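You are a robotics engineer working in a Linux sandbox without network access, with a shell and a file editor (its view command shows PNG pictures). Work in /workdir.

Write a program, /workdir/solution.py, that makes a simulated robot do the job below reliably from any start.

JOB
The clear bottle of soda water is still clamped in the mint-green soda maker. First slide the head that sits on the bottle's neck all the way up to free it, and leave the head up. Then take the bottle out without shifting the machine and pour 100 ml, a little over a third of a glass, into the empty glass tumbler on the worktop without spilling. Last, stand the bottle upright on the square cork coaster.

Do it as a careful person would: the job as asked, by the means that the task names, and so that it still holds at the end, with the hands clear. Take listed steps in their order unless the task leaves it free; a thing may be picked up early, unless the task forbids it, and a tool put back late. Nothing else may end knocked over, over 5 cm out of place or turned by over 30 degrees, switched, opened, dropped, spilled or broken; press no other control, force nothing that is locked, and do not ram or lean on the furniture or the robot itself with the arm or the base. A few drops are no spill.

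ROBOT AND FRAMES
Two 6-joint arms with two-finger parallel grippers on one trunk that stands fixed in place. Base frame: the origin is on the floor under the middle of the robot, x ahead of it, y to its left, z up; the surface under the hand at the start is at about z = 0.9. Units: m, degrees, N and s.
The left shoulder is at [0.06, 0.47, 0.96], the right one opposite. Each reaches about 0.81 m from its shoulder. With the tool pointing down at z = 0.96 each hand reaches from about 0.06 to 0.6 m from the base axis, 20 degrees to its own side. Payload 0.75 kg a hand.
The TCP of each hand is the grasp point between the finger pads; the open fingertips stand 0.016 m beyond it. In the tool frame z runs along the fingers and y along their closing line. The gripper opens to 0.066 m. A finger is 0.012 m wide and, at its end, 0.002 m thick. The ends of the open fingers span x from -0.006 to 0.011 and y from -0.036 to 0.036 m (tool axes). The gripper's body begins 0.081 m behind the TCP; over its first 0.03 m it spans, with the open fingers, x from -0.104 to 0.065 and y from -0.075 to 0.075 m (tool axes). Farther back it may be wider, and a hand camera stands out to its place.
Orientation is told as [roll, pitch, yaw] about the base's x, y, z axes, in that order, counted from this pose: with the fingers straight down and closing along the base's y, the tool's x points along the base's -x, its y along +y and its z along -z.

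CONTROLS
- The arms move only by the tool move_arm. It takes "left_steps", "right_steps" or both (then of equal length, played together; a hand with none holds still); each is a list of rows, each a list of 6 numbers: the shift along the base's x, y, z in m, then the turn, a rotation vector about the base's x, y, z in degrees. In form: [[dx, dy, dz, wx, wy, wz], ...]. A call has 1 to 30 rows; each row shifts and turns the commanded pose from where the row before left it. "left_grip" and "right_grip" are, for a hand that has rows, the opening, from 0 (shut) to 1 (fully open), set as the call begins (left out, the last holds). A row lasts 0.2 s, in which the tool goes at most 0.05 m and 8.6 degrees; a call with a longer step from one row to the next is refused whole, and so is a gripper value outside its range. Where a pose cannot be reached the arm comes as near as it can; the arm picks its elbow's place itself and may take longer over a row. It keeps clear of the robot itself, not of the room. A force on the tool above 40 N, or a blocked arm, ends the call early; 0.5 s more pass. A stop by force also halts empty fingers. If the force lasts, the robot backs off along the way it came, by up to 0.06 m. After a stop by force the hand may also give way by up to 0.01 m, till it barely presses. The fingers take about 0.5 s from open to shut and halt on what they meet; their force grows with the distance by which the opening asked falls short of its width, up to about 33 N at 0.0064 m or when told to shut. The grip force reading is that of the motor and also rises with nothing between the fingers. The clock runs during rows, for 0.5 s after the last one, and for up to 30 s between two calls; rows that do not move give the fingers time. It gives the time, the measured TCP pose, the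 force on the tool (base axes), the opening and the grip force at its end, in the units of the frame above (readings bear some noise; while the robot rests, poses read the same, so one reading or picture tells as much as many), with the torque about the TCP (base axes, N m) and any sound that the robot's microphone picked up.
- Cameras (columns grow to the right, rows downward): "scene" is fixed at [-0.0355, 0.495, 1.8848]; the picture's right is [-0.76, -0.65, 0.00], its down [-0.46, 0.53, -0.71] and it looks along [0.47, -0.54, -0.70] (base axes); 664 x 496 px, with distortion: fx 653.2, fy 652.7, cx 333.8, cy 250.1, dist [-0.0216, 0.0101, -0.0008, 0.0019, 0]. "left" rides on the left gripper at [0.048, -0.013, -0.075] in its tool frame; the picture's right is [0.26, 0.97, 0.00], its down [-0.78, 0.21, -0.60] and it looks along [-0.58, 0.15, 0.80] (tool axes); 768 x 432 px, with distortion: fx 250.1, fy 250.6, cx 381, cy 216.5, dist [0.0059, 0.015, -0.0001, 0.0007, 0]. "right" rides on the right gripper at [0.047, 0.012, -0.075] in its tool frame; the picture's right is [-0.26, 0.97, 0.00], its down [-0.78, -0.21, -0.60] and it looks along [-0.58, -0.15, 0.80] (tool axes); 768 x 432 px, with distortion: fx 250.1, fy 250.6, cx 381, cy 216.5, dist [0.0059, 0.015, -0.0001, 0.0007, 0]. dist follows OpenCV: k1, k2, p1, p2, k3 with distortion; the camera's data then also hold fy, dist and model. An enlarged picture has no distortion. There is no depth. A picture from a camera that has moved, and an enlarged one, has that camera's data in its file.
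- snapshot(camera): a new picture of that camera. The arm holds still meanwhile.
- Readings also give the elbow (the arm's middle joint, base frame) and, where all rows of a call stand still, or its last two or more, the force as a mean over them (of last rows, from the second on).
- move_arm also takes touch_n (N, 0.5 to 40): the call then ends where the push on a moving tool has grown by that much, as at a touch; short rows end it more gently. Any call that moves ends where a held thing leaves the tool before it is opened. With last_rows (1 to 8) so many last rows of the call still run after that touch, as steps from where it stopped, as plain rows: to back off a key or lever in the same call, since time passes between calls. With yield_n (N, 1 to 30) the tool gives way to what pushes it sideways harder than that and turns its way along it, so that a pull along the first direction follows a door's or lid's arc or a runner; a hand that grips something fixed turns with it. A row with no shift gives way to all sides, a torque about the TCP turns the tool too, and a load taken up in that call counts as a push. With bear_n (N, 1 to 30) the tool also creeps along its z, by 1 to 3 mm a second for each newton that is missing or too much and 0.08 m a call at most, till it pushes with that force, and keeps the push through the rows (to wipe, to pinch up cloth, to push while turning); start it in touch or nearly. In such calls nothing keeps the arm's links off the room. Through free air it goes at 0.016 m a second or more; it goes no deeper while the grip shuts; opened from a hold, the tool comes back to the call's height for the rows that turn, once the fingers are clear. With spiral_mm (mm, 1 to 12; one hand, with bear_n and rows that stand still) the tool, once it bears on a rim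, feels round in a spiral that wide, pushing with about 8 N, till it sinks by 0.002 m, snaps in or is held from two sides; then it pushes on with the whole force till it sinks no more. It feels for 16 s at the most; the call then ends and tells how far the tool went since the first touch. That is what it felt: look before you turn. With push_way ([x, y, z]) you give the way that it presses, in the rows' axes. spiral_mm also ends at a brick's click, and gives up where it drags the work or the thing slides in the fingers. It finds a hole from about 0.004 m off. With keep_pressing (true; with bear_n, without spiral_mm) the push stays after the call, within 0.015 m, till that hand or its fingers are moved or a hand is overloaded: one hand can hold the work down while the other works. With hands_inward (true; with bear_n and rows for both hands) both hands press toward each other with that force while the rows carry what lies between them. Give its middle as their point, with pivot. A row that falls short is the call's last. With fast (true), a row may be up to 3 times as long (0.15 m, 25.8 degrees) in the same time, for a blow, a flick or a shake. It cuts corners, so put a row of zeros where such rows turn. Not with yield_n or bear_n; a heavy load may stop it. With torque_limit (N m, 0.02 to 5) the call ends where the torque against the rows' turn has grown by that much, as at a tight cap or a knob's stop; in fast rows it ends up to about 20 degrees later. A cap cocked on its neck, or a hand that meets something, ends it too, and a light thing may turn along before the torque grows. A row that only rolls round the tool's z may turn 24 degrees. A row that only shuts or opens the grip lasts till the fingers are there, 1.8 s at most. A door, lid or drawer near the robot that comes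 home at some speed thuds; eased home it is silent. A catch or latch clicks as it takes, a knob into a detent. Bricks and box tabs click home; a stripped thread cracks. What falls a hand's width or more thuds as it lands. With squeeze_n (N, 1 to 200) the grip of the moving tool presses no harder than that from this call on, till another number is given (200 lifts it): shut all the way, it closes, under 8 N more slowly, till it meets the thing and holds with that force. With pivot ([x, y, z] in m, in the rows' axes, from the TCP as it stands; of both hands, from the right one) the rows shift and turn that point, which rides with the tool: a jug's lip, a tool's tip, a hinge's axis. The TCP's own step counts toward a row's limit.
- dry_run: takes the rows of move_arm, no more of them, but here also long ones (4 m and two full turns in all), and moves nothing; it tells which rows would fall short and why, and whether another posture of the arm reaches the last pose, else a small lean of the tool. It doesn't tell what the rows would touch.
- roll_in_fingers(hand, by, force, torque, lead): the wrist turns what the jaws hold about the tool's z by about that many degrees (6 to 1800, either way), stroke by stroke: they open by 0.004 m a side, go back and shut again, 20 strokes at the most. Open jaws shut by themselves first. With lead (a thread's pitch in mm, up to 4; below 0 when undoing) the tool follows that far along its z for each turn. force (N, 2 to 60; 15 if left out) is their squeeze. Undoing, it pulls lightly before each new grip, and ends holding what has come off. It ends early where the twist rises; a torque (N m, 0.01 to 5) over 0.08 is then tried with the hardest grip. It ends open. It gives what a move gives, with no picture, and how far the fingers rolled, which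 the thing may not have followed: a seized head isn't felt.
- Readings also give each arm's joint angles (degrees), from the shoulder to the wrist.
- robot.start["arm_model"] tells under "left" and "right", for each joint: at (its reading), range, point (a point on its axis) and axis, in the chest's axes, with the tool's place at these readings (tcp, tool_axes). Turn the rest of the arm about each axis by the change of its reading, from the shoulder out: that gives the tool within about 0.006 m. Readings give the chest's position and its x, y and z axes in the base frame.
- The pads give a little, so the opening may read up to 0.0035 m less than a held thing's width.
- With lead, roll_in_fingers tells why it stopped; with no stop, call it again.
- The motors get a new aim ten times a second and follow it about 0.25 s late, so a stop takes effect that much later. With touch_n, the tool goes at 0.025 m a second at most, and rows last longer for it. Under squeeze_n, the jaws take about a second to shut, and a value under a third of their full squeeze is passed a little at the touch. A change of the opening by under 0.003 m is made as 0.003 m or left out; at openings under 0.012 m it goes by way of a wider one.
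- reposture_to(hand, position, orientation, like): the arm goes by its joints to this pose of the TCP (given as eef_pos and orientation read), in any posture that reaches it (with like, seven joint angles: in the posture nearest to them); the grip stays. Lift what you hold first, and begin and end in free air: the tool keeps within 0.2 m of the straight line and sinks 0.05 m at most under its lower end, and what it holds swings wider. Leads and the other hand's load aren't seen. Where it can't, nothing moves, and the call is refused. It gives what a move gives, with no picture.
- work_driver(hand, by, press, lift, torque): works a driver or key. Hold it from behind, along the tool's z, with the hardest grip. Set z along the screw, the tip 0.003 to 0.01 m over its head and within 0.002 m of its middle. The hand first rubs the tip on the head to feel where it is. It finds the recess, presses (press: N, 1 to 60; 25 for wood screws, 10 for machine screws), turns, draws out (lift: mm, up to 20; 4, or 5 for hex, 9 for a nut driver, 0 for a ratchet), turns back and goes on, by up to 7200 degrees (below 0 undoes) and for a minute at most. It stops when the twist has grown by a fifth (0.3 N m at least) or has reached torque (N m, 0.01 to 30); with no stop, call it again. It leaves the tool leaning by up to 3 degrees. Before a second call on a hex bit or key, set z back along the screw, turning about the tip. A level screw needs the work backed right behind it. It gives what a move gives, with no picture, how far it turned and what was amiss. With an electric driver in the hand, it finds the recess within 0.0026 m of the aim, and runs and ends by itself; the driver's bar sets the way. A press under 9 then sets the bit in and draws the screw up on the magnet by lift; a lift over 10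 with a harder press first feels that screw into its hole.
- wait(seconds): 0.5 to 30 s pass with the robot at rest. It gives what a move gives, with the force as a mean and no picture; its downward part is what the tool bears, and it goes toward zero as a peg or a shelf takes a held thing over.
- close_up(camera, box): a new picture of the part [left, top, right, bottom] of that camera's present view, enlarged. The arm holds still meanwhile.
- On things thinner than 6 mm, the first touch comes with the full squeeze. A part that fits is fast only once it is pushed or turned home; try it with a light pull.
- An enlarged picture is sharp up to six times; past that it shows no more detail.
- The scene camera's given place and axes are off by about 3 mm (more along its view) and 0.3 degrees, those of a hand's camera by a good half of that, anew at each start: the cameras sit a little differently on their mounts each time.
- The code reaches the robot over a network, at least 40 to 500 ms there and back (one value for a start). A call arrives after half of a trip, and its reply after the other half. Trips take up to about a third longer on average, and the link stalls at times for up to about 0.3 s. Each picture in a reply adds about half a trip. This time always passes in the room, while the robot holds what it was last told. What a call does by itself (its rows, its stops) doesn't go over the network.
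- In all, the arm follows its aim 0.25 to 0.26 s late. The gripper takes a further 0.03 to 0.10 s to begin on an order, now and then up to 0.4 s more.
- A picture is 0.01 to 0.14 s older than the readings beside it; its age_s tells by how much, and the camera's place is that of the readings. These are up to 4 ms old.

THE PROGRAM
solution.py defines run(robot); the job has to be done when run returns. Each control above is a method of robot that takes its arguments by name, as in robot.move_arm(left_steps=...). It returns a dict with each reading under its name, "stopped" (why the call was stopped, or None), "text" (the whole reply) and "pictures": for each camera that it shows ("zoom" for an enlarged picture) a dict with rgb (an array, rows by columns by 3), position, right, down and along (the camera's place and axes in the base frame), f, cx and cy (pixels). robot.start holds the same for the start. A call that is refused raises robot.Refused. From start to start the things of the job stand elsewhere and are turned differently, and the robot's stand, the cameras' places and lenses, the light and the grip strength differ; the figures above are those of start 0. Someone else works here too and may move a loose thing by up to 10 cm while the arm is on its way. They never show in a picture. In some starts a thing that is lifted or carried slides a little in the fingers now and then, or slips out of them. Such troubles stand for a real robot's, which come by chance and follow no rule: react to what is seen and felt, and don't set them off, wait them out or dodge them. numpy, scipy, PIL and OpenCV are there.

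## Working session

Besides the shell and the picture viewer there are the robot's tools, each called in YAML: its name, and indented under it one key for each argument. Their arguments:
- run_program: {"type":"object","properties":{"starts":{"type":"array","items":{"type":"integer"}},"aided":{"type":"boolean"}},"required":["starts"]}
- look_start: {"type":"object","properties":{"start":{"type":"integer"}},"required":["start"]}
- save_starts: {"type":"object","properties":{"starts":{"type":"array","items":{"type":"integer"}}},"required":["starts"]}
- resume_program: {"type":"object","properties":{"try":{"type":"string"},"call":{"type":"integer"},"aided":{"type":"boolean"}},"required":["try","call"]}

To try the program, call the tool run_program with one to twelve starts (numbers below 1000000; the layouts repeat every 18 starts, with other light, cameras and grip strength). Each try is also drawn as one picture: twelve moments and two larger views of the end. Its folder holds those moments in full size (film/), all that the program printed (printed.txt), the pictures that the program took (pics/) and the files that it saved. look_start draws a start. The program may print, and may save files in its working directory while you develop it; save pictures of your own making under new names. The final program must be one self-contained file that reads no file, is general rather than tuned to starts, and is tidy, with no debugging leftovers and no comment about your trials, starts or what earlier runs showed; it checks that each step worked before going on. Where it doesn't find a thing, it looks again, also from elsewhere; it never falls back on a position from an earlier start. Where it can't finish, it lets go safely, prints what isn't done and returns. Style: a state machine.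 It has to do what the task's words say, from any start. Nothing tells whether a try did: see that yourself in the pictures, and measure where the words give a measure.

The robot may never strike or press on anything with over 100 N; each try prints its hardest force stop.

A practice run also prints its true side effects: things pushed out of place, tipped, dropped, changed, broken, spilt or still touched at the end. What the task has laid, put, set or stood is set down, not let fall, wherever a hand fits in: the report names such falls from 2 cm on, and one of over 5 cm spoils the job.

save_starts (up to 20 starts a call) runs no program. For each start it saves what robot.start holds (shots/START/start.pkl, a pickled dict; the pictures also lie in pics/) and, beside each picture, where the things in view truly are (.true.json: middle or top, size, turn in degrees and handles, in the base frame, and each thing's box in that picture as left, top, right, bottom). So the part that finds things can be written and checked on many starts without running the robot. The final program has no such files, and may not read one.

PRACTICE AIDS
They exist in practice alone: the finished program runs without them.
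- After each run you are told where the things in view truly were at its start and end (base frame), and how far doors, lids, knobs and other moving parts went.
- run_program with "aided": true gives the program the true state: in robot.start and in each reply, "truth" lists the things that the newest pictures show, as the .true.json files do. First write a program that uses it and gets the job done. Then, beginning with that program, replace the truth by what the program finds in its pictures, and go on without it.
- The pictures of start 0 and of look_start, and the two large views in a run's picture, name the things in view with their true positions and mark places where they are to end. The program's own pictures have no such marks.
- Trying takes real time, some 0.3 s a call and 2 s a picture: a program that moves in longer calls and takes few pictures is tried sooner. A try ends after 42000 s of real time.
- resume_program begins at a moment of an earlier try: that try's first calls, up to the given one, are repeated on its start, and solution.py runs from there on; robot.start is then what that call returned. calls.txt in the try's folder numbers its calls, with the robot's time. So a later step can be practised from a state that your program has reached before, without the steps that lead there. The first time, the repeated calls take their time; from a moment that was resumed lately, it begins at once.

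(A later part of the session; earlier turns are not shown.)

```bash
cd /workdir && ls -la . dev runs | head -100
```

```text
.:
total 64
drwxr-xr-x  7 agent agent  4096 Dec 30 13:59 .
drwxr-xr-x 22 root  root   4096 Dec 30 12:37 ..
drwxr-xr-x  2 agent agent  4096 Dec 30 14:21 dev
drwxr-xr-x  2 agent agent  4096 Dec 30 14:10 pics
drwxr-xr-x 20 agent agent  4096 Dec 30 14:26 runs
drwxr-xr-x 20 agent agent  4096 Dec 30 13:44 shots
-rw-r--r--  1 agent agent 25972 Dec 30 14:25 solution.py
drwxr-xr-x  3 agent agent  4096 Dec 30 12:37 start0
-rw-r--r--  1 agent agent   810 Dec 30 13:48 tab.py

dev:
total 88
drwxr-xr-x 2 agent agent 4096 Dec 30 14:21 .
drwxr-xr-x 7 agent agent 4096 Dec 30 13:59 ..
-rw-r--r-- 1 agent agent 8002 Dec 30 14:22 arm.py
-rw-r--r-- 1 agent agent 4467 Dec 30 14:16 base.py
-rw-r--r-- 1 agent agent   78 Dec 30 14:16 build.sh
-rw-r--r-- 1 agent agent  869 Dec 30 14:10 c1.py
-rw-r--r-- 1 agent agent 1446 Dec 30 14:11 c2.py
-rw-r--r-- 1 agent agent 1136 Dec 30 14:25 dbg.py
-rw-r--r-- 1 agent agent 2179 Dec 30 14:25 e1.py
-rw-r--r-- 1 agent agent  872 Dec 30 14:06 f1.py
-rw-r--r-- 1 agent agent  775 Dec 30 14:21 f2.py
-rw-r--r-- 1 agent agent 1435 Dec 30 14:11 g1.py
-rw-r--r-- 1 agent agent  609 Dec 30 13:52 k1.py
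-rw-r--r-- 1 agent agent  440 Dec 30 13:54 k2.py
-rw-r--r-- 1 agent agent 2171 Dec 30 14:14 m1.py
-rw-r--r-- 1 agent agent 6292 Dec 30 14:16 mach.py
-rw-r--r-- 1 agent agent  502 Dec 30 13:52 mont.py
-rw-r--r-- 1 agent agent  595 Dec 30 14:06 ov.py
-rw-r--r-- 1 agent agent 3896 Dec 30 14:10 reg.py

runs:
total 80
drwxr-xr-x 20 agent agent 4096 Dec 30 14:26 .
drwxr-xr-x  7 agent agent 4096 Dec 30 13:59 ..
drwxr-xr-x  4 agent agent 4096 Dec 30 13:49 002_start14
drwxr-xr-x  4 agent agent 4096 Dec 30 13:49 002_start15
drwxr-xr-x  4 agent agent 4096 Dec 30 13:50 003_start14
drwxr-xr-x  4 agent agent 4096 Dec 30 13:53 004_start0
drwxr-xr-x  4 agent agent 4096 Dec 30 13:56 005_start0
drwxr-xr-x  4 agent agent 4096 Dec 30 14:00 006_start0
drwxr-xr-x  4 agent agent 4096 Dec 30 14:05 007_start3
drwxr-xr-x  4 agent agent 4096 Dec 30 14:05 007_start8
drwxr-xr-x  4 agent agent 4096 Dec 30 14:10 008_start0
drwxr-xr-x  4 agent agent 4096 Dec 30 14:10 008_start7
drwxr-xr-x  4 agent agent 4096 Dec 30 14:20 009_start0
drwxr-xr-x  4 agent agent 4096 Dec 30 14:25 010_start0
drwxr-xr-x  4 agent agent 4096 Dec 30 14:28 011_start12
drwxr-xr-x  4 agent agent 4096 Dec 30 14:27 011_start13
drwxr-xr-x  4 agent agent 4096 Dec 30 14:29 011_start3
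drwxr-xr-x  4 agent agent 4096 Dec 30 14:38 011_start4
drwxr-xr-x  4 agent agent 4096 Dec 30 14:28 011_start7
drwxr-xr-x  4 agent agent 4096 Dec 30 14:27 011_start8
```

```bash
cd /workdir && cat dev/base.py dev/reg.py
```

```text
import copy
import itertools
import time
import cv2
import numpy as np
from scipy.ndimage import map_coordinates
from scipy.optimize import least_squares, minimize
from scipy.spatial.transform import Rotation as Rot

UP = np.array([0.0, 0.0, 1.0])
TOOL_DOWN = np.diag([-1.0, 1.0, -1.0])


def unit(v):
    v = np.asarray(v, float)
    return v / np.linalg.norm(v)


def turn(axis, degrees):
    return Rot.from_rotvec(unit(axis) * np.radians(degrees)).as_matrix()


def rotvec(R):
    return np.degrees(Rot.from_matrix(R).as_rotvec())


def heading(degrees):
    a = np.radians(degrees)
    return np.array([np.cos(a), np.sin(a), 0.0])


def tool_axes(azimuth, dip, roll=0.0):
    """Fingers point along the azimuth, dipped below level; roll 0 has the camera underneath."""
    return turn(UP, azimuth) @ turn([0, 1, 0], dip - 90) @ TOOL_DOWN @ turn(UP, roll)


def from_rpy(rpy):
    return Rot.from_euler('xyz', rpy, degrees=True).as_matrix() @ TOOL_DOWN


def to_rpy(R):
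    import warnings
    with warnings.catch_warnings():
        warnings.simplefilter('ignore')
        return Rot.from_matrix(R @ TOOL_DOWN).as_euler('xyz', degrees=True)


class Kin:
    """Forward and inverse kinematics of one arm, over its six real joints."""

    def __init__(self, start, side):
        m = start['arm_model'][side]
        self.live = [i for i in range(7) if np.any(m['axis'][i])]
        self.at = np.array(m['at'], float)[self.live]
        self.range = np.array(m['range'], float)[self.live]
        self.point = np.array(m['point'], float)[self.live] + start['chest position']
        self.axis = np.array([unit(m['axis'][i]) for i in self.live])
        self.tcp = np.array(m['tcp'], float) + start['chest position']
        self.axes = Rot.from_matrix(np.array(m['tool_axes'], float).T).as_matrix()

    def chain(self, q):
        turns = Rot.from_rotvec(self.axis * np.radians(q - self.at)[:, None]).as_matrix()
        R, t, points, axes = np.eye(3), np.zeros(3), [], []
        for point, axis, Ri in zip(self.point, self.axis, turns):
            points.append(R @ point + t)
            axes.append(R @ axis)
            t = t + R @ (point - Ri @ point)
            R = R @ Ri
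        return R @ self.tcp + t, R @ self.axes, np.array(points), np.array(axes)

    def fk(self, q):
        return self.chain(q)[:2]

    def jacobian(self, q):
        p, _, points, axes = self.chain(q)
        return np.c_[np.cross(axes, p - points), axes].T

    def ik(self, p, R, seed):
        """The joint angles nearest to the seed that give this pose, or None."""
        q = np.array(seed, float)
        for _ in range(40):
            tcp, axes, points, lines = self.chain(q)
            e = np.r_[p - tcp, 0.2 * np.radians(rotvec(R @ axes.T))]
            if np.linalg.norm(e) < 2e-5:
                return q
            J = np.c_[np.cross(lines, tcp - points), 0.2 * lines].T
            dq = np.degrees(np.linalg.solve(J.T @ J + 1e-6 * np.eye(6), J.T @ e))
            q = np.clip(q + dq * min(1, 20 / np.abs(dq).max()), *self.range.T)
        return None


class Cam:
    def __init__(self, pic):
        self.rgb = pic.get('rgb')
        self.pos = np.array(pic['position'], float)
        u, _, vt = np.linalg.svd(np.array([pic['right'], pic['down'], pic['along']], float))
        self.R = u @ vt
        self.K = np.array([[pic['f'], 0, pic['cx']], [0, pic.get('fy', pic['f']), pic['cy']], [0, 0, 1.0]])
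        self.dist = np.array(pic.get('dist', np.zeros(5)), float)

    def project(self, P):
        d = (np.asarray(P, float) - self.pos) @ self.R.T
        z = np.maximum(d[..., 2], 1e-4)
        x, y = d[..., 0] / z, d[..., 1] / z
        k1, k2, p1, p2, k3 = self.dist
        r2 = np.minimum(x * x + y * y, 4.0)
        g = 1 + r2 * (k1 + r2 * (k2 + r2 * k3))
        xd = x * g + 2 * p1 * x * y + p2 * (r2 + 2 * x * x)
        yd = y * g + p1 * (r2 + 2 * y * y) + 2 * p2 * x * y
        return np.stack([self.K[0, 0] * xd + self.K[0, 2], self.K[1, 1] * yd + self.K[1, 2]], -1)

    def rays(self, uv):
        uv = np.asarray(uv, float)
        n = cv2.undistortPoints(uv.reshape(-1, 1, 2), self.K, self.dist).reshape(-1, 2)
        d = np.c_[n, np.ones(len(n))] @ self.R
        return (d / np.linalg.norm(d, axis=1, keepdims=True)).reshape(uv.shape[:-1] + (3,))

    def on_plane(self, uv, point, normal=UP):
        d = self.rays(uv)
        return self.pos + d * (((np.asarray(point, float) - self.pos) @ normal) / (d @ normal))[..., None]


TABLE_Z = 0.9


def moved(cam, x):
    """The camera shifted by x[:3] (m) and turned about its own place by x[3:] (radians)."""
    new = copy.copy(cam)
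    new.pos = cam.pos + x[:3]
    new.R = cam.R @ Rot.from_rotvec(x[3:]).as_matrix().T
    return new


def sample(cam, image, P):
    uv = cam.project(P).astype(np.float32)
    return cv2.remap(image, uv[..., 0], uv[..., 1], cv2.INTER_LINEAR)


class Worktop:
    """A map of the worktop's speckle, against which a hand camera is located."""
    CELL = 0.00125
    PATCH = 32

    def __init__(self, cams):
        xs, ys = np.arange(0.2, 0.8, self.CELL), np.arange(-0.65, 0.6, self.CELL)
        self.grid = np.stack(np.meshgrid(xs, ys, [TABLE_Z], indexing='ij'), -1)[:, :, 0]
        self.map = np.zeros(self.grid.shape[:2], np.float32)
        self.known = np.zeros(self.map.shape, bool)
        for cam in cams:
            speckle, good = self.flatten(cam)
            self.map[good] = speckle[good]
            self.known |= good

    def flatten(self, cam):
        rgb = sample(cam, cam.rgb, self.grid).astype(np.float32)
        ahead = (self.grid - cam.pos) @ cam.R[2] > 0.03
        grey = rgb.mean(2)
        smooth = cv2.GaussianBlur(rgb, (0, 0), 1.5)
        level = smooth.mean(2)
        good = ahead & (level > 70) & (np.ptp(smooth, axis=2) < 0.13 * level)
        good = cv2.erode(good.astype(np.uint8), np.ones((5, 5), np.uint8)).astype(np.float32)
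        def blur(sigma):
            return cv2.GaussianBlur(grey * good, (0, 0), sigma) / (cv2.GaussianBlur(good, (0, 0), sigma) + 1e-6)
        return np.clip(blur(1.0) / (blur(4.0) + 1) - 1, -0.1, 0.1) * good, good > 0

    def matches(self, cam, reach, least):
        speckle, good = self.flatten(cam)
        n = self.PATCH
        cover = cv2.boxFilter(good.astype(np.float32), -1, (n, n), anchor=(0, 0))
        seen, true = [], []
        for i in range(reach, good.shape[0] - n - reach, n // 2):
            for j in range(reach, good.shape[1] - n - reach, n // 2):
                if cover[i, j] < 0.85 or np.linalg.norm(self.grid[i, j] - cam.pos) > 0.65:
                    continue
                score = cv2.matchTemplate(self.map[i - reach:i + n + reach, j - reach:j + n + reach],
                                          speckle[i:i + n, j:j + n], cv2.TM_CCOEFF_NORMED)
                a, b = np.unravel_index(score.argmax(), score.shape)
                if score[a, b] < least or min(a, b) == 0 or max(a, b) == 2 * reach:
                    continue
                fine = [peak_offset(*score[a - 1:a + 2, b]), peak_offset(*score[a, b - 1:b + 2]), 0]
                middle = self.grid[i, j] + np.array([1, 1, 0]) * (n - 1) / 2 * self.CELL
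                seen.append(middle)
                true.append(middle + (np.array([a - reach, b - reach, 0]) + fine) * self.CELL)
        return np.reshape(seen, (-1, 3)), np.reshape(true, (-1, 3))

    def locate(self, cam):
        """The camera at its true place and the matched points, or None."""
        rng = np.random.default_rng(0)
        for reach, least, tolerance in ((44, 0.4, 0.003), (8, 0.45, 0.0015), (3, 0.5, 0.001)):
            seen, true = self.matches(cam, reach, least)
            if len(seen) < 12:
                return None
            H, agree = cv2.findHomography(seen[:, :2] * 1000, true[:, :2] * 1000, cv2.RANSAC, tolerance * 1000, maxIters=5000)
            if H is None or agree.sum() < 10:
                return None
            agree = agree.ravel() > 0
            uv, true = cam.project(seen[agree]), true[agree]
            fit = least_squares(lambda x: np.r_[(moved(cam, x).project(true) - uv).ravel(), x[:3] * 30, x[3:] * 5], np.zeros(6), loss='soft_l1', f_scale=0.5)
            cam = moved(cam, fit.x)
        return cam, true, uv


def peak_offset(before, top, after):
    bend = before - 2 * top + after
    return 0.5 * (before - after) / bend if bend < 0 else 0.0
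```

```bash
cd /workdir && cat dev/mach.py dev/arm.py dev/dbg.py dev/e1.py dev/build.sh
```

```text
# The soda maker's rounded boxes, from the foot of the bottle's axis; y runs from the column to the handle.
BASE = ((-0.06, -0.16, 0.0), (0.06, 0.06, 0.019), 0.0085)
COLUMN = ((-0.0485, -0.1583, 0.016), (0.0485, -0.0764, 0.329), 0.0136)
HEAD = ((-0.0336, -0.075, 0.222), (0.0336, 0.033, 0.2587), 0.0035)
HEAD_TRAVEL = 0.055


def balanced(cam):
    """The picture as floats, scaled so that its pale surfaces are grey."""
    rgb = cv2.GaussianBlur(cam.rgb, (0, 0), 0.7).astype(np.float32) + 1
    level = rgb.mean(2)
    pale = (level > 80) & (level < 245) & (np.ptp(rgb, axis=2) < 0.16 * level)
    if pale.sum() < 500:
        return rgb
    return rgb / np.median(rgb[pale] / level[pale][:, None], axis=0).astype(np.float32)


def mintness(cam):
    r, g, b = np.moveaxis(balanced(cam), 2, 0)
    return np.clip((g - r) / (g + r + 20) / 0.12, 0, 1) * (g > b) * (g > 45)


def pick(image, uv):
    """Bilinear values of the image at these pixels; NaN outside it."""
    flat = np.asarray(uv, np.float32).reshape(-1, 2)
    values = map_coordinates(image, flat.T[::-1], order=1, cval=np.nan, output=np.float32)
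    return values.reshape(np.shape(uv)[:-1])


class Machine:
    def __init__(self, x, y, yaw, lift=0.0):
        self.pose = np.array([x, y, yaw, lift], float)
        self.origin = np.array([x, y, TABLE_Z])
        self.axes = turn(UP, yaw)
        self.lift = lift

    def at(self, local):
        return self.origin + np.asarray(local, float) @ self.axes.T

    def parts(self):
        rise = np.array([0, 0, self.lift])
        return [BASE, COLUMN, (HEAD[0] + rise, HEAD[1] + rise, HEAD[2])]

    def corners(self, low, high, radius):
        return self.at(list(itertools.product(*zip(np.add(low, radius), np.subtract(high, radius)))))

    def outline(self, cam):
        """Points on the outline of each part as this camera sees it, their outward normals and parts."""
        points, normals, owners = [], [], []
        for k, (low, high, radius) in enumerate(self.parts()):
            corners = self.corners(low, high, radius)
            middle = corners.mean(0)
            for a, b in itertools.combinations(range(8), 2):
                if (a ^ b) not in (1, 2, 4):
                    continue
                n = unit(np.cross(corners[a] - cam.pos, corners[b] - cam.pos))
                n *= np.sign(n @ (cam.pos - middle))
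                if ((corners - cam.pos) @ n).max() > 1e-9:
                    continue
                count = int(np.linalg.norm(corners[a] - corners[b]) / 0.006) + 2
                points.append(np.linspace(corners[a], corners[b], count) + radius * n)
                normals.append(np.tile(n, (count, 1)))
                owners += [k] * count
        return np.vstack(points), np.vstack(normals), np.array(owners)

    def mask(self, cam, shrink):
        image = np.zeros([n // shrink for n in cam.rgb.shape[:2]], np.uint8)
        for low, high, radius in self.parts():
            uv = cam.project(self.corners(low, high, radius * 0.3)) / shrink
            cv2.fillConvexPoly(image, cv2.convexHull(np.round(uv).astype(np.int32)), 1)
        return image


def edge_offsets(cam, image, points, normals, reach):
    """How far along its normal each point is from where the image falls from 1 to 0; NaN where it doesn't."""
    steps = np.linspace(-reach, reach, 41)
    probes = points[:, None] + steps[:, None] * normals[:, None]
    values = pick(image, cam.project(probes))
    clean = (values[:, :4].min(1) > 0.6) & (values[:, -4:].max(1) < 0.4) & ((points - cam.pos) @ cam.R[2] > 0.03)
    inside, outside = values[:, :4].mean(1), values[:, -4:].mean(1)
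    share = np.clip((values - outside[:, None]) / np.maximum(inside - outside, 0.1)[:, None], 0, 1)
    clean &= np.abs(np.diff(share)).sum(1) < 1.8
    return np.where(clean, (share.mean(1) - 0.5) * 2 * reach * 41 / 40, np.nan)


def fit_machine(cams, guess, free=(0, 1, 2), reaches=(0.015, 0.008, 0.005, 0.005)):
    """The machine whose outline lies on the mint edges, and how many points of each part agree."""
    images = [mintness(cam) for cam in cams]
    machine, agreeing = guess, np.zeros(3, int)
    for reach in reaches:
        rows, offsets, parts = [], [], []
        for cam, image in zip(cams, images):
            points, normals, owners = machine.outline(cam)
            found = edge_offsets(cam, image, points, normals, reach)
            swing = np.einsum('ij,ij->i', np.cross(UP, points - machine.origin), normals) * np.pi / 180
            seen = np.isfinite(found)
            rows.append(np.c_[normals[:, :2], swing, normals[:, 2] * (owners == 2)][seen][:, free])
            offsets.append(found[seen])
            parts.append(owners[seen])
        A, b, parts = np.vstack(rows), np.concatenate(offsets), np.concatenate(parts)
        if len(b) < 20:
            return machine, np.zeros(3, int)
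        step = least_squares(lambda x: (A @ x - b) * 1000, np.zeros(len(free)), loss='cauchy', f_scale=reach * 200, x_scale='jac').x
        pose = machine.pose.copy()
        pose[list(free)] += step
        machine, agreeing = Machine(*pose), np.bincount(parts[np.abs(A @ step - b) < 0.002], minlength=3)
    return machine, agreeing


def find_machine(cam):
    mint = cv2.morphologyEx((mintness(cam) > 0.6).astype(np.uint8), cv2.MORPH_OPEN, np.ones((5, 5), np.uint8))
    count, labels, stats, middles = cv2.connectedComponentsWithStats(mint)
    if count < 2 or stats[1:, 4].max() < 1500:
        return None
    k = 1 + stats[1:, 4].argmax()
    blob = (labels == k)[1::2, 1::2]
    middle = cam.on_plane(middles[k], [0, 0, TABLE_Z + 0.19])

    def misfit(x):
        mask = Machine(x[0] / 100, x[1] / 100, x[2] * 10).mask(cam, 2) > 0
        return -(mask & blob).sum() / (mask | blob).sum()
    fits = []
    for yaw in range(-180, 180, 45):
        x = np.r_[(middle + turn(UP, yaw) @ [0, 0.08, 0])[:2] * 100, yaw / 10]
        fits.append(minimize(misfit, x, method='Nelder-Mead', options={'initial_simplex': x + np.r_[np.zeros((1, 3)), 2 * np.eye(3)], 'xatol': 0.1, 'fatol': 0.005}))
    best = min(fits, key=lambda fit: fit.fun)
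    if best.fun > -0.55:
        return None
    machine, agreeing = fit_machine([cam], Machine(best.x[0] / 100, best.x[1] / 100, best.x[2] * 10))
    return machine if agreeing.sum() > 50 else None
class Halt(Exception):
    """A step cannot be done or did not work."""


class Arm:
    """One arm, steered in the frame of the scene camera, with its joint errors and friction allowed for."""
    STIFFNESS = np.array([3.2, 3.2, 6.0, 2.0, 2.5, 1.0])    # N m for each degree that a joint is off its aim
    DRAG = np.array([0.15, 0.4, 0.25, 0.15, 0.12, 0.2])     # degrees by which an unloaded joint trails its aim
    SAG = np.array([0.0, 0.19, 0.13, 0.15, 0.2, 0.0])       # degrees for each N m of the arm's own weight

    def __init__(self, robot, side):
        self.robot, self.side = robot, side
        self.sign = 1 if side == 'left' else -1
        self.kin = Kin(robot.start, side)
        self.errors = np.zeros(15)          # joint offsets (6), base shift, camera shift, camera turn
        self.sightings = []
        self.trim = np.zeros((2, 6))        # learnt lead of each joint, going down and going up
        self.way = np.ones(6)
        self.load = 0.0                     # N, downward
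        self.load_place = np.zeros(3)       # where it acts, in the tool frame
        self.take(robot.start)
        self.aim = self.read

    def take(self, reply):
        s = self.side
        self.reply = reply
        self.read = np.array(reply[s + '_eef_pos'], float), from_rpy(reply[s + '_orientation'])
        self.q = np.array(reply[s + '_joint angles'], float)[self.kin.live]
        self.gap = reply[s + '_finger_gap']
        self.force = np.array(reply.get(s + '_mean force', reply[s + '_contact_force']), float)
        return reply

    # Where the hand truly is

    def pose(self, q=None):
        p, R = self.kin.fk((self.q if q is None else q) + self.errors[:6])
        return p + self.errors[6:9], R

    def solve(self, p, R, seed=None):
        q = self.kin.ik(p - self.errors[6:9], R, (self.q if seed is None else seed) + self.errors[:6])
        if q is None:
            return None
        q = q - self.errors[:6]
        return q if np.all(q > self.kin.range[:, 0] + 3) and np.all(q < self.kin.range[:, 1] - 3) else None

    def corrected(self, cam, q, errors):
        (p0, R0), (p1, R1) = self.kin.fk(q), self.kin.fk(q + errors[:6])
        change = R1 @ Rot.from_rotvec(np.radians(errors[12:])).as_matrix() @ R0.T
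        place = p1 + change @ (cam.pos - p0) + errors[6:9] + R1 @ errors[9:12]
        return moved(cam, np.r_[place - cam.pos, Rot.from_matrix(change).as_rotvec()])

    def look(self, worktop):
        """A picture from the hand at its true place; where the worktop shows, it refines the calibration."""
        told = Cam(self.robot.snapshot(camera=self.side)['pictures'][self.side])
        found = worktop.locate(self.corrected(told, self.q, self.errors))
        if found is not None:
            self.sightings.append((told, self.q, found[1][::3], found[2][::3]))
            self.calibrate()
        return self.corrected(told, self.q, self.errors)

    def close_up(self, box):
        told = Cam(self.robot.close_up(camera=self.side, box=box)['pictures']['zoom'])
        return self.corrected(told, self.q, self.errors)

    def calibrate(self):
        spread = np.r_[[1.5, 1.5, 1.5, 3, 3, 3], [0.005] * 3, [0.002] * 3, [0.2] * 3]

        def misfit(x):
            terms = [(self.corrected(cam, q, x * spread).project(points) - uv).ravel() * 3 / np.sqrt(len(uv) + 10)
                     for cam, q, points, uv in self.sightings]
            return np.concatenate(terms + [x])
        self.errors = least_squares(misfit, self.errors / spread).x * spread

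    # Moving

    def lead(self, q, way):
        """By how much the aim must differ from q for the joints to come to rest there."""
        p, R, points, axes = self.kin.chain(q)

        def torque(force, place, joints=6):
            return np.einsum('ij,ij->i', np.cross(place - points, -force * UP), axes) * (np.arange(6) < joints)
        own = torque(8, (points[1] + points[2]) / 2, 2) + torque(7, (points[2] + points[4]) / 2, 3) + torque(9, 0.6 * points[4] + 0.4 * p)
        extra = torque(self.load, p + R @ self.load_place)
        drag = self.DRAG + 0.27 * np.abs(own + extra) / self.STIFFNESS
        return way * drag - self.SAG * own - extra / self.STIFFNESS + self.trim[(way > 0).astype(int), range(6)]

    def send(self, aims, grip=None, **options):
        """Play these commanded poses as rows."""
        rows, (p, R) = [], self.aim
        for p1, R1 in aims:
            row = np.r_[p1 - p, rotvec(R1 @ R.T)]
            parts = int(max(np.linalg.norm(row[:3]) / 0.049, np.linalg.norm(row[3:]) / 8.5)) + 1
            rows += [(row / parts).tolist()] * parts
            p, R = p1, R1
        if grip is not None:
            options[self.side + '_grip'] = grip
        for i in range(0, len(rows), 30):
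            reply = self.take(self.robot.move_arm(**{self.side + '_steps': rows[i:i + 30]}, **options))
            if reply['stopped']:
                self.aim = self.read
                raise Halt(f"the {self.side} arm was stopped: {reply['stopped']}")
        self.aim = p, R

    def follow(self, path, free=True, **options):
        """Go through these joint angles, one a row; in free air the remaining error is learnt."""
        aims, last, start = [], self.q, self.q
        for q in path:
            self.way = np.where(np.abs(q - last) > 0.02, np.sign(q - last), self.way)
            aims.append(self.kin.fk(q + self.lead(q, self.way)))
            last = q
        self.send(aims, **options)
        if free:
            went = (last - start) * self.way > 0.1
            self.trim[(self.way > 0).astype(int), range(6)] += 0.7 * went * np.clip(last - self.q, -1, 1)
            self.trim = np.clip(self.trim, -2.5, 2.5)

    def path(self, poses, seed=None, step=0.02, spin=5.0):
        """Joint angles along straight lines through these poses, easing in and out; None if out of reach."""
        q = self.q if seed is None else seed
        p, R = self.pose(q)
        knots, lengths = [(p, R)], [0.0]
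        for p1, R1 in poses:
            lengths.append(lengths[-1] + 1e-6 + max(np.linalg.norm(p1 - p) / step, np.linalg.norm(rotvec(R1 @ R.T)) / spin))
            knots.append((p1, R1))
            p, R = p1, R1
        count = int(lengths[-1]) + 1
        speeds = np.ones(count) if count < 3 else np.r_[0.25, 0.6, np.ones(count - 1), 0.6, 0.25]
        path = []
        for s in np.cumsum(speeds) / speeds.sum() * lengths[-1]:
            i = min(np.searchsorted(lengths, s), len(poses))
            (p0, R0), (p1, R1) = knots[i - 1], knots[i]
            t = (s - lengths[i - 1]) / (lengths[i] - lengths[i - 1])
            q1 = self.solve(p0 + t * (p1 - p0), Rot.from_rotvec(t * np.radians(rotvec(R1 @ R0.T))).as_matrix() @ R0, q)
            if q1 is None or np.abs(q1 - q).max() > 20:
                return None
            path.append(q1)
            q = q1
        return path

    def go(self, *poses, step=0.02, spin=5.0, within=None, **options):
        path = self.path(poses, step=step, spin=spin)
        if path is None:
            raise Halt(f'the {self.side} arm cannot reach that way')
        self.follow(path, **options)
        if within is not None:
            self.settle(path[-1], within)

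    def settle(self, q, within):
        for _ in range(4):
            if np.linalg.norm(self.pose()[0] - self.pose(q)[0]) < within:
                return
            self.follow([q, q])

    def swing(self, q):
        """Go by the joints to this posture."""
        p, R = self.kin.fk(q)
        self.way = np.where(q > self.q, 1.0, -1.0)
        reply = self.take(self.robot.reposture_to(hand=self.side, position=p.tolist(), orientation=to_rpy(R).tolist(),
                                                  like=np.insert(q, 2, 0).tolist()))
        self.aim = self.read if reply['stopped'] else (p, R)
        if reply['stopped']:
            raise Halt(f"the {self.side} arm was stopped: {reply['stopped']}")

    def grip(self, opening, rows=4):
        self.send([self.aim] * rows, grip=opening)
import pickle
np.set_printoptions(suppress=True,precision=4,linewidth=200)
def log(A,tag,p=None,R=None):
    tp,tR=A.pose(); s=f"{tag}: t={A.reply['time_s']} p={tp.round(4)}"
    if p is not None: s+=f" err={((tp-p)*1000).round(1)}"
    if R is not None: s+=f" rot={rotvec(tR@R.T).round(1)}"
    s+=f" q={A.q.round(0)} gap={A.gap} F={A.force.round(0)}"
    for t in A.reply.get('truth',[]):
        if t['name']=='soda bottle': s+=f" B={t['centre']} tilt={t['tilt']}"+''.join(f' {k}={v}' for k,v in t.items() if k not in('name','centre','size','yaw','tilt','foot_top_z'))
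        if t['name']=='tumbler': s+=''.join(f' T{k}={v}' for k,v in t.items() if k not in('name','centre','size','yaw','tilt','foot_top_z'))
        if t['name']=='soda maker head': s+=f" head={t['now']} {t['centre']}"
    note(s)
def note(*a):
    with open('log.txt','a') as f: print(*a,file=f)
def zoom(robot,sc,P,half):
    u,v=sc.project(P); h=half*sc.K[0,0]/np.linalg.norm(np.array(P)-sc.pos); w=h*4/3
    u=np.clip(u,w,663-w); v=np.clip(v,h,495-h)
    return Cam(robot.close_up(camera='scene',box=[int(u-w),int(v-h),int(u+w),int(v+h)])['pictures']['zoom'])
def run(robot):
    sc=Cam(robot.start['pictures']['scene'])
    M=find_machine(sc)
    Z=[zoom(robot,sc,M.at([-0.08,y,0]),0.16) for y in (-0.1,)]
    W=Worktop([sc]+Z)
    L=Arm(robot,'left'); cams=[]
    for p,az,dip,roll,seed in (([0.30,0.05,1.16],-30,20,240,[70,0,110,80,-40,50]),([0.30,0.15,1.16],-25,30,180,[60,-10,110,90,-30,100]),(M.at([-0.17,0.03,0.2]),-15,3,180,[50,0,120,50,-40,140])):
        q=L.solve(np.array(p),tool_axes(az,dip,roll),np.array(seed,float))
        L.swing(q); cams.append(L.look(W))
    M,n=fit_machine(cams+[sc]+Z,M); note(M.pose,n,L.errors[:6])
    az=-22; a=heading(az)
    R=tool_axes(az,-3,270); h=M.at([-0.012,-0.043,0.24])
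    L.go((h-0.08*a,R),within=0.002); log(L,'pre',h-0.08*a,R)
    L.go((h,R),step=0.01,within=0.0015); log(L,'at',h,R)
    z0=h[2]+0.033-0.02
    D=[]
    z=h[2]
    for i in range(30):
        z=min(L.pose()[0][2]+0.008,z0+0.057)
        p=np.array([h[0],h[1],z])
        L.go((p,R),step=0.005,free=False); log(L,'up %.0f F=%.1f'%((L.pose()[0][2]-z0)*1000,L.load),p,R)
        D.append((L.q,L.kin.ik(*L.aim,L.q),L.force,L.reply['left_ft_torque']))
        lag=z-L.pose()[0][2]
        if L.pose()[0][2]>z0+0.0555: break
        L.load=np.clip(L.load+np.clip((lag-0.001)*300,-2,2),0,25)
    L.load=0
    p=np.array([h[0],h[1],h[2]+0.055])
    L.go((p,R),step=0.005,free=False); log(L,'down',p,R)
    L.go((p-0.08*a,R),step=0.01); log(L,'back')
    pickle.dump(D,open('D.pkl','wb'))

    az=-15; a=heading(az)
    R=tool_axes(az,0,180); n=M.at([0,0,0.193])
    L.go((n-0.11*a,R),within=0.002); log(L,'pre',n-0.11*a,R)
    c=L.look(W); z=zoom(robot,sc,n,0.15); M,k=fit_machine([c,z],Machine(*M.pose[:3],0.055),free=(0,1,2,3)); note(M.pose,k)
    n=M.at([0,0,0.191])+0.003*a
    L.go((n,R),step=0.01,within=0.001); log(L,'at',n,R)
    L.grip(0.0,6); log(L,'shut',n,R)
    L.look(W)
    L.load=3.2
    L.go((n+0.022*UP,R),step=0.005); log(L,'lift',n+0.022*UP,R)
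    p=n+0.022*UP-0.13*a
    L.go((p,R),step=0.01); log(L,'out',p,R)
    p=p+0.02*UP
    for th in (0,30,55,30,0):
        R2=turn(a,-th)@R
        L.go((p,R2)); log(L,'tilt %d'%th,p,R2)
        if th==55: L.look(W); zoom(robot,sc,p-0.05*UP,0.15)
    L.look(W)
cd /workdir/dev; cat base.py reg.py mach.py arm.py dbg.py $1 > ../solution.py
```

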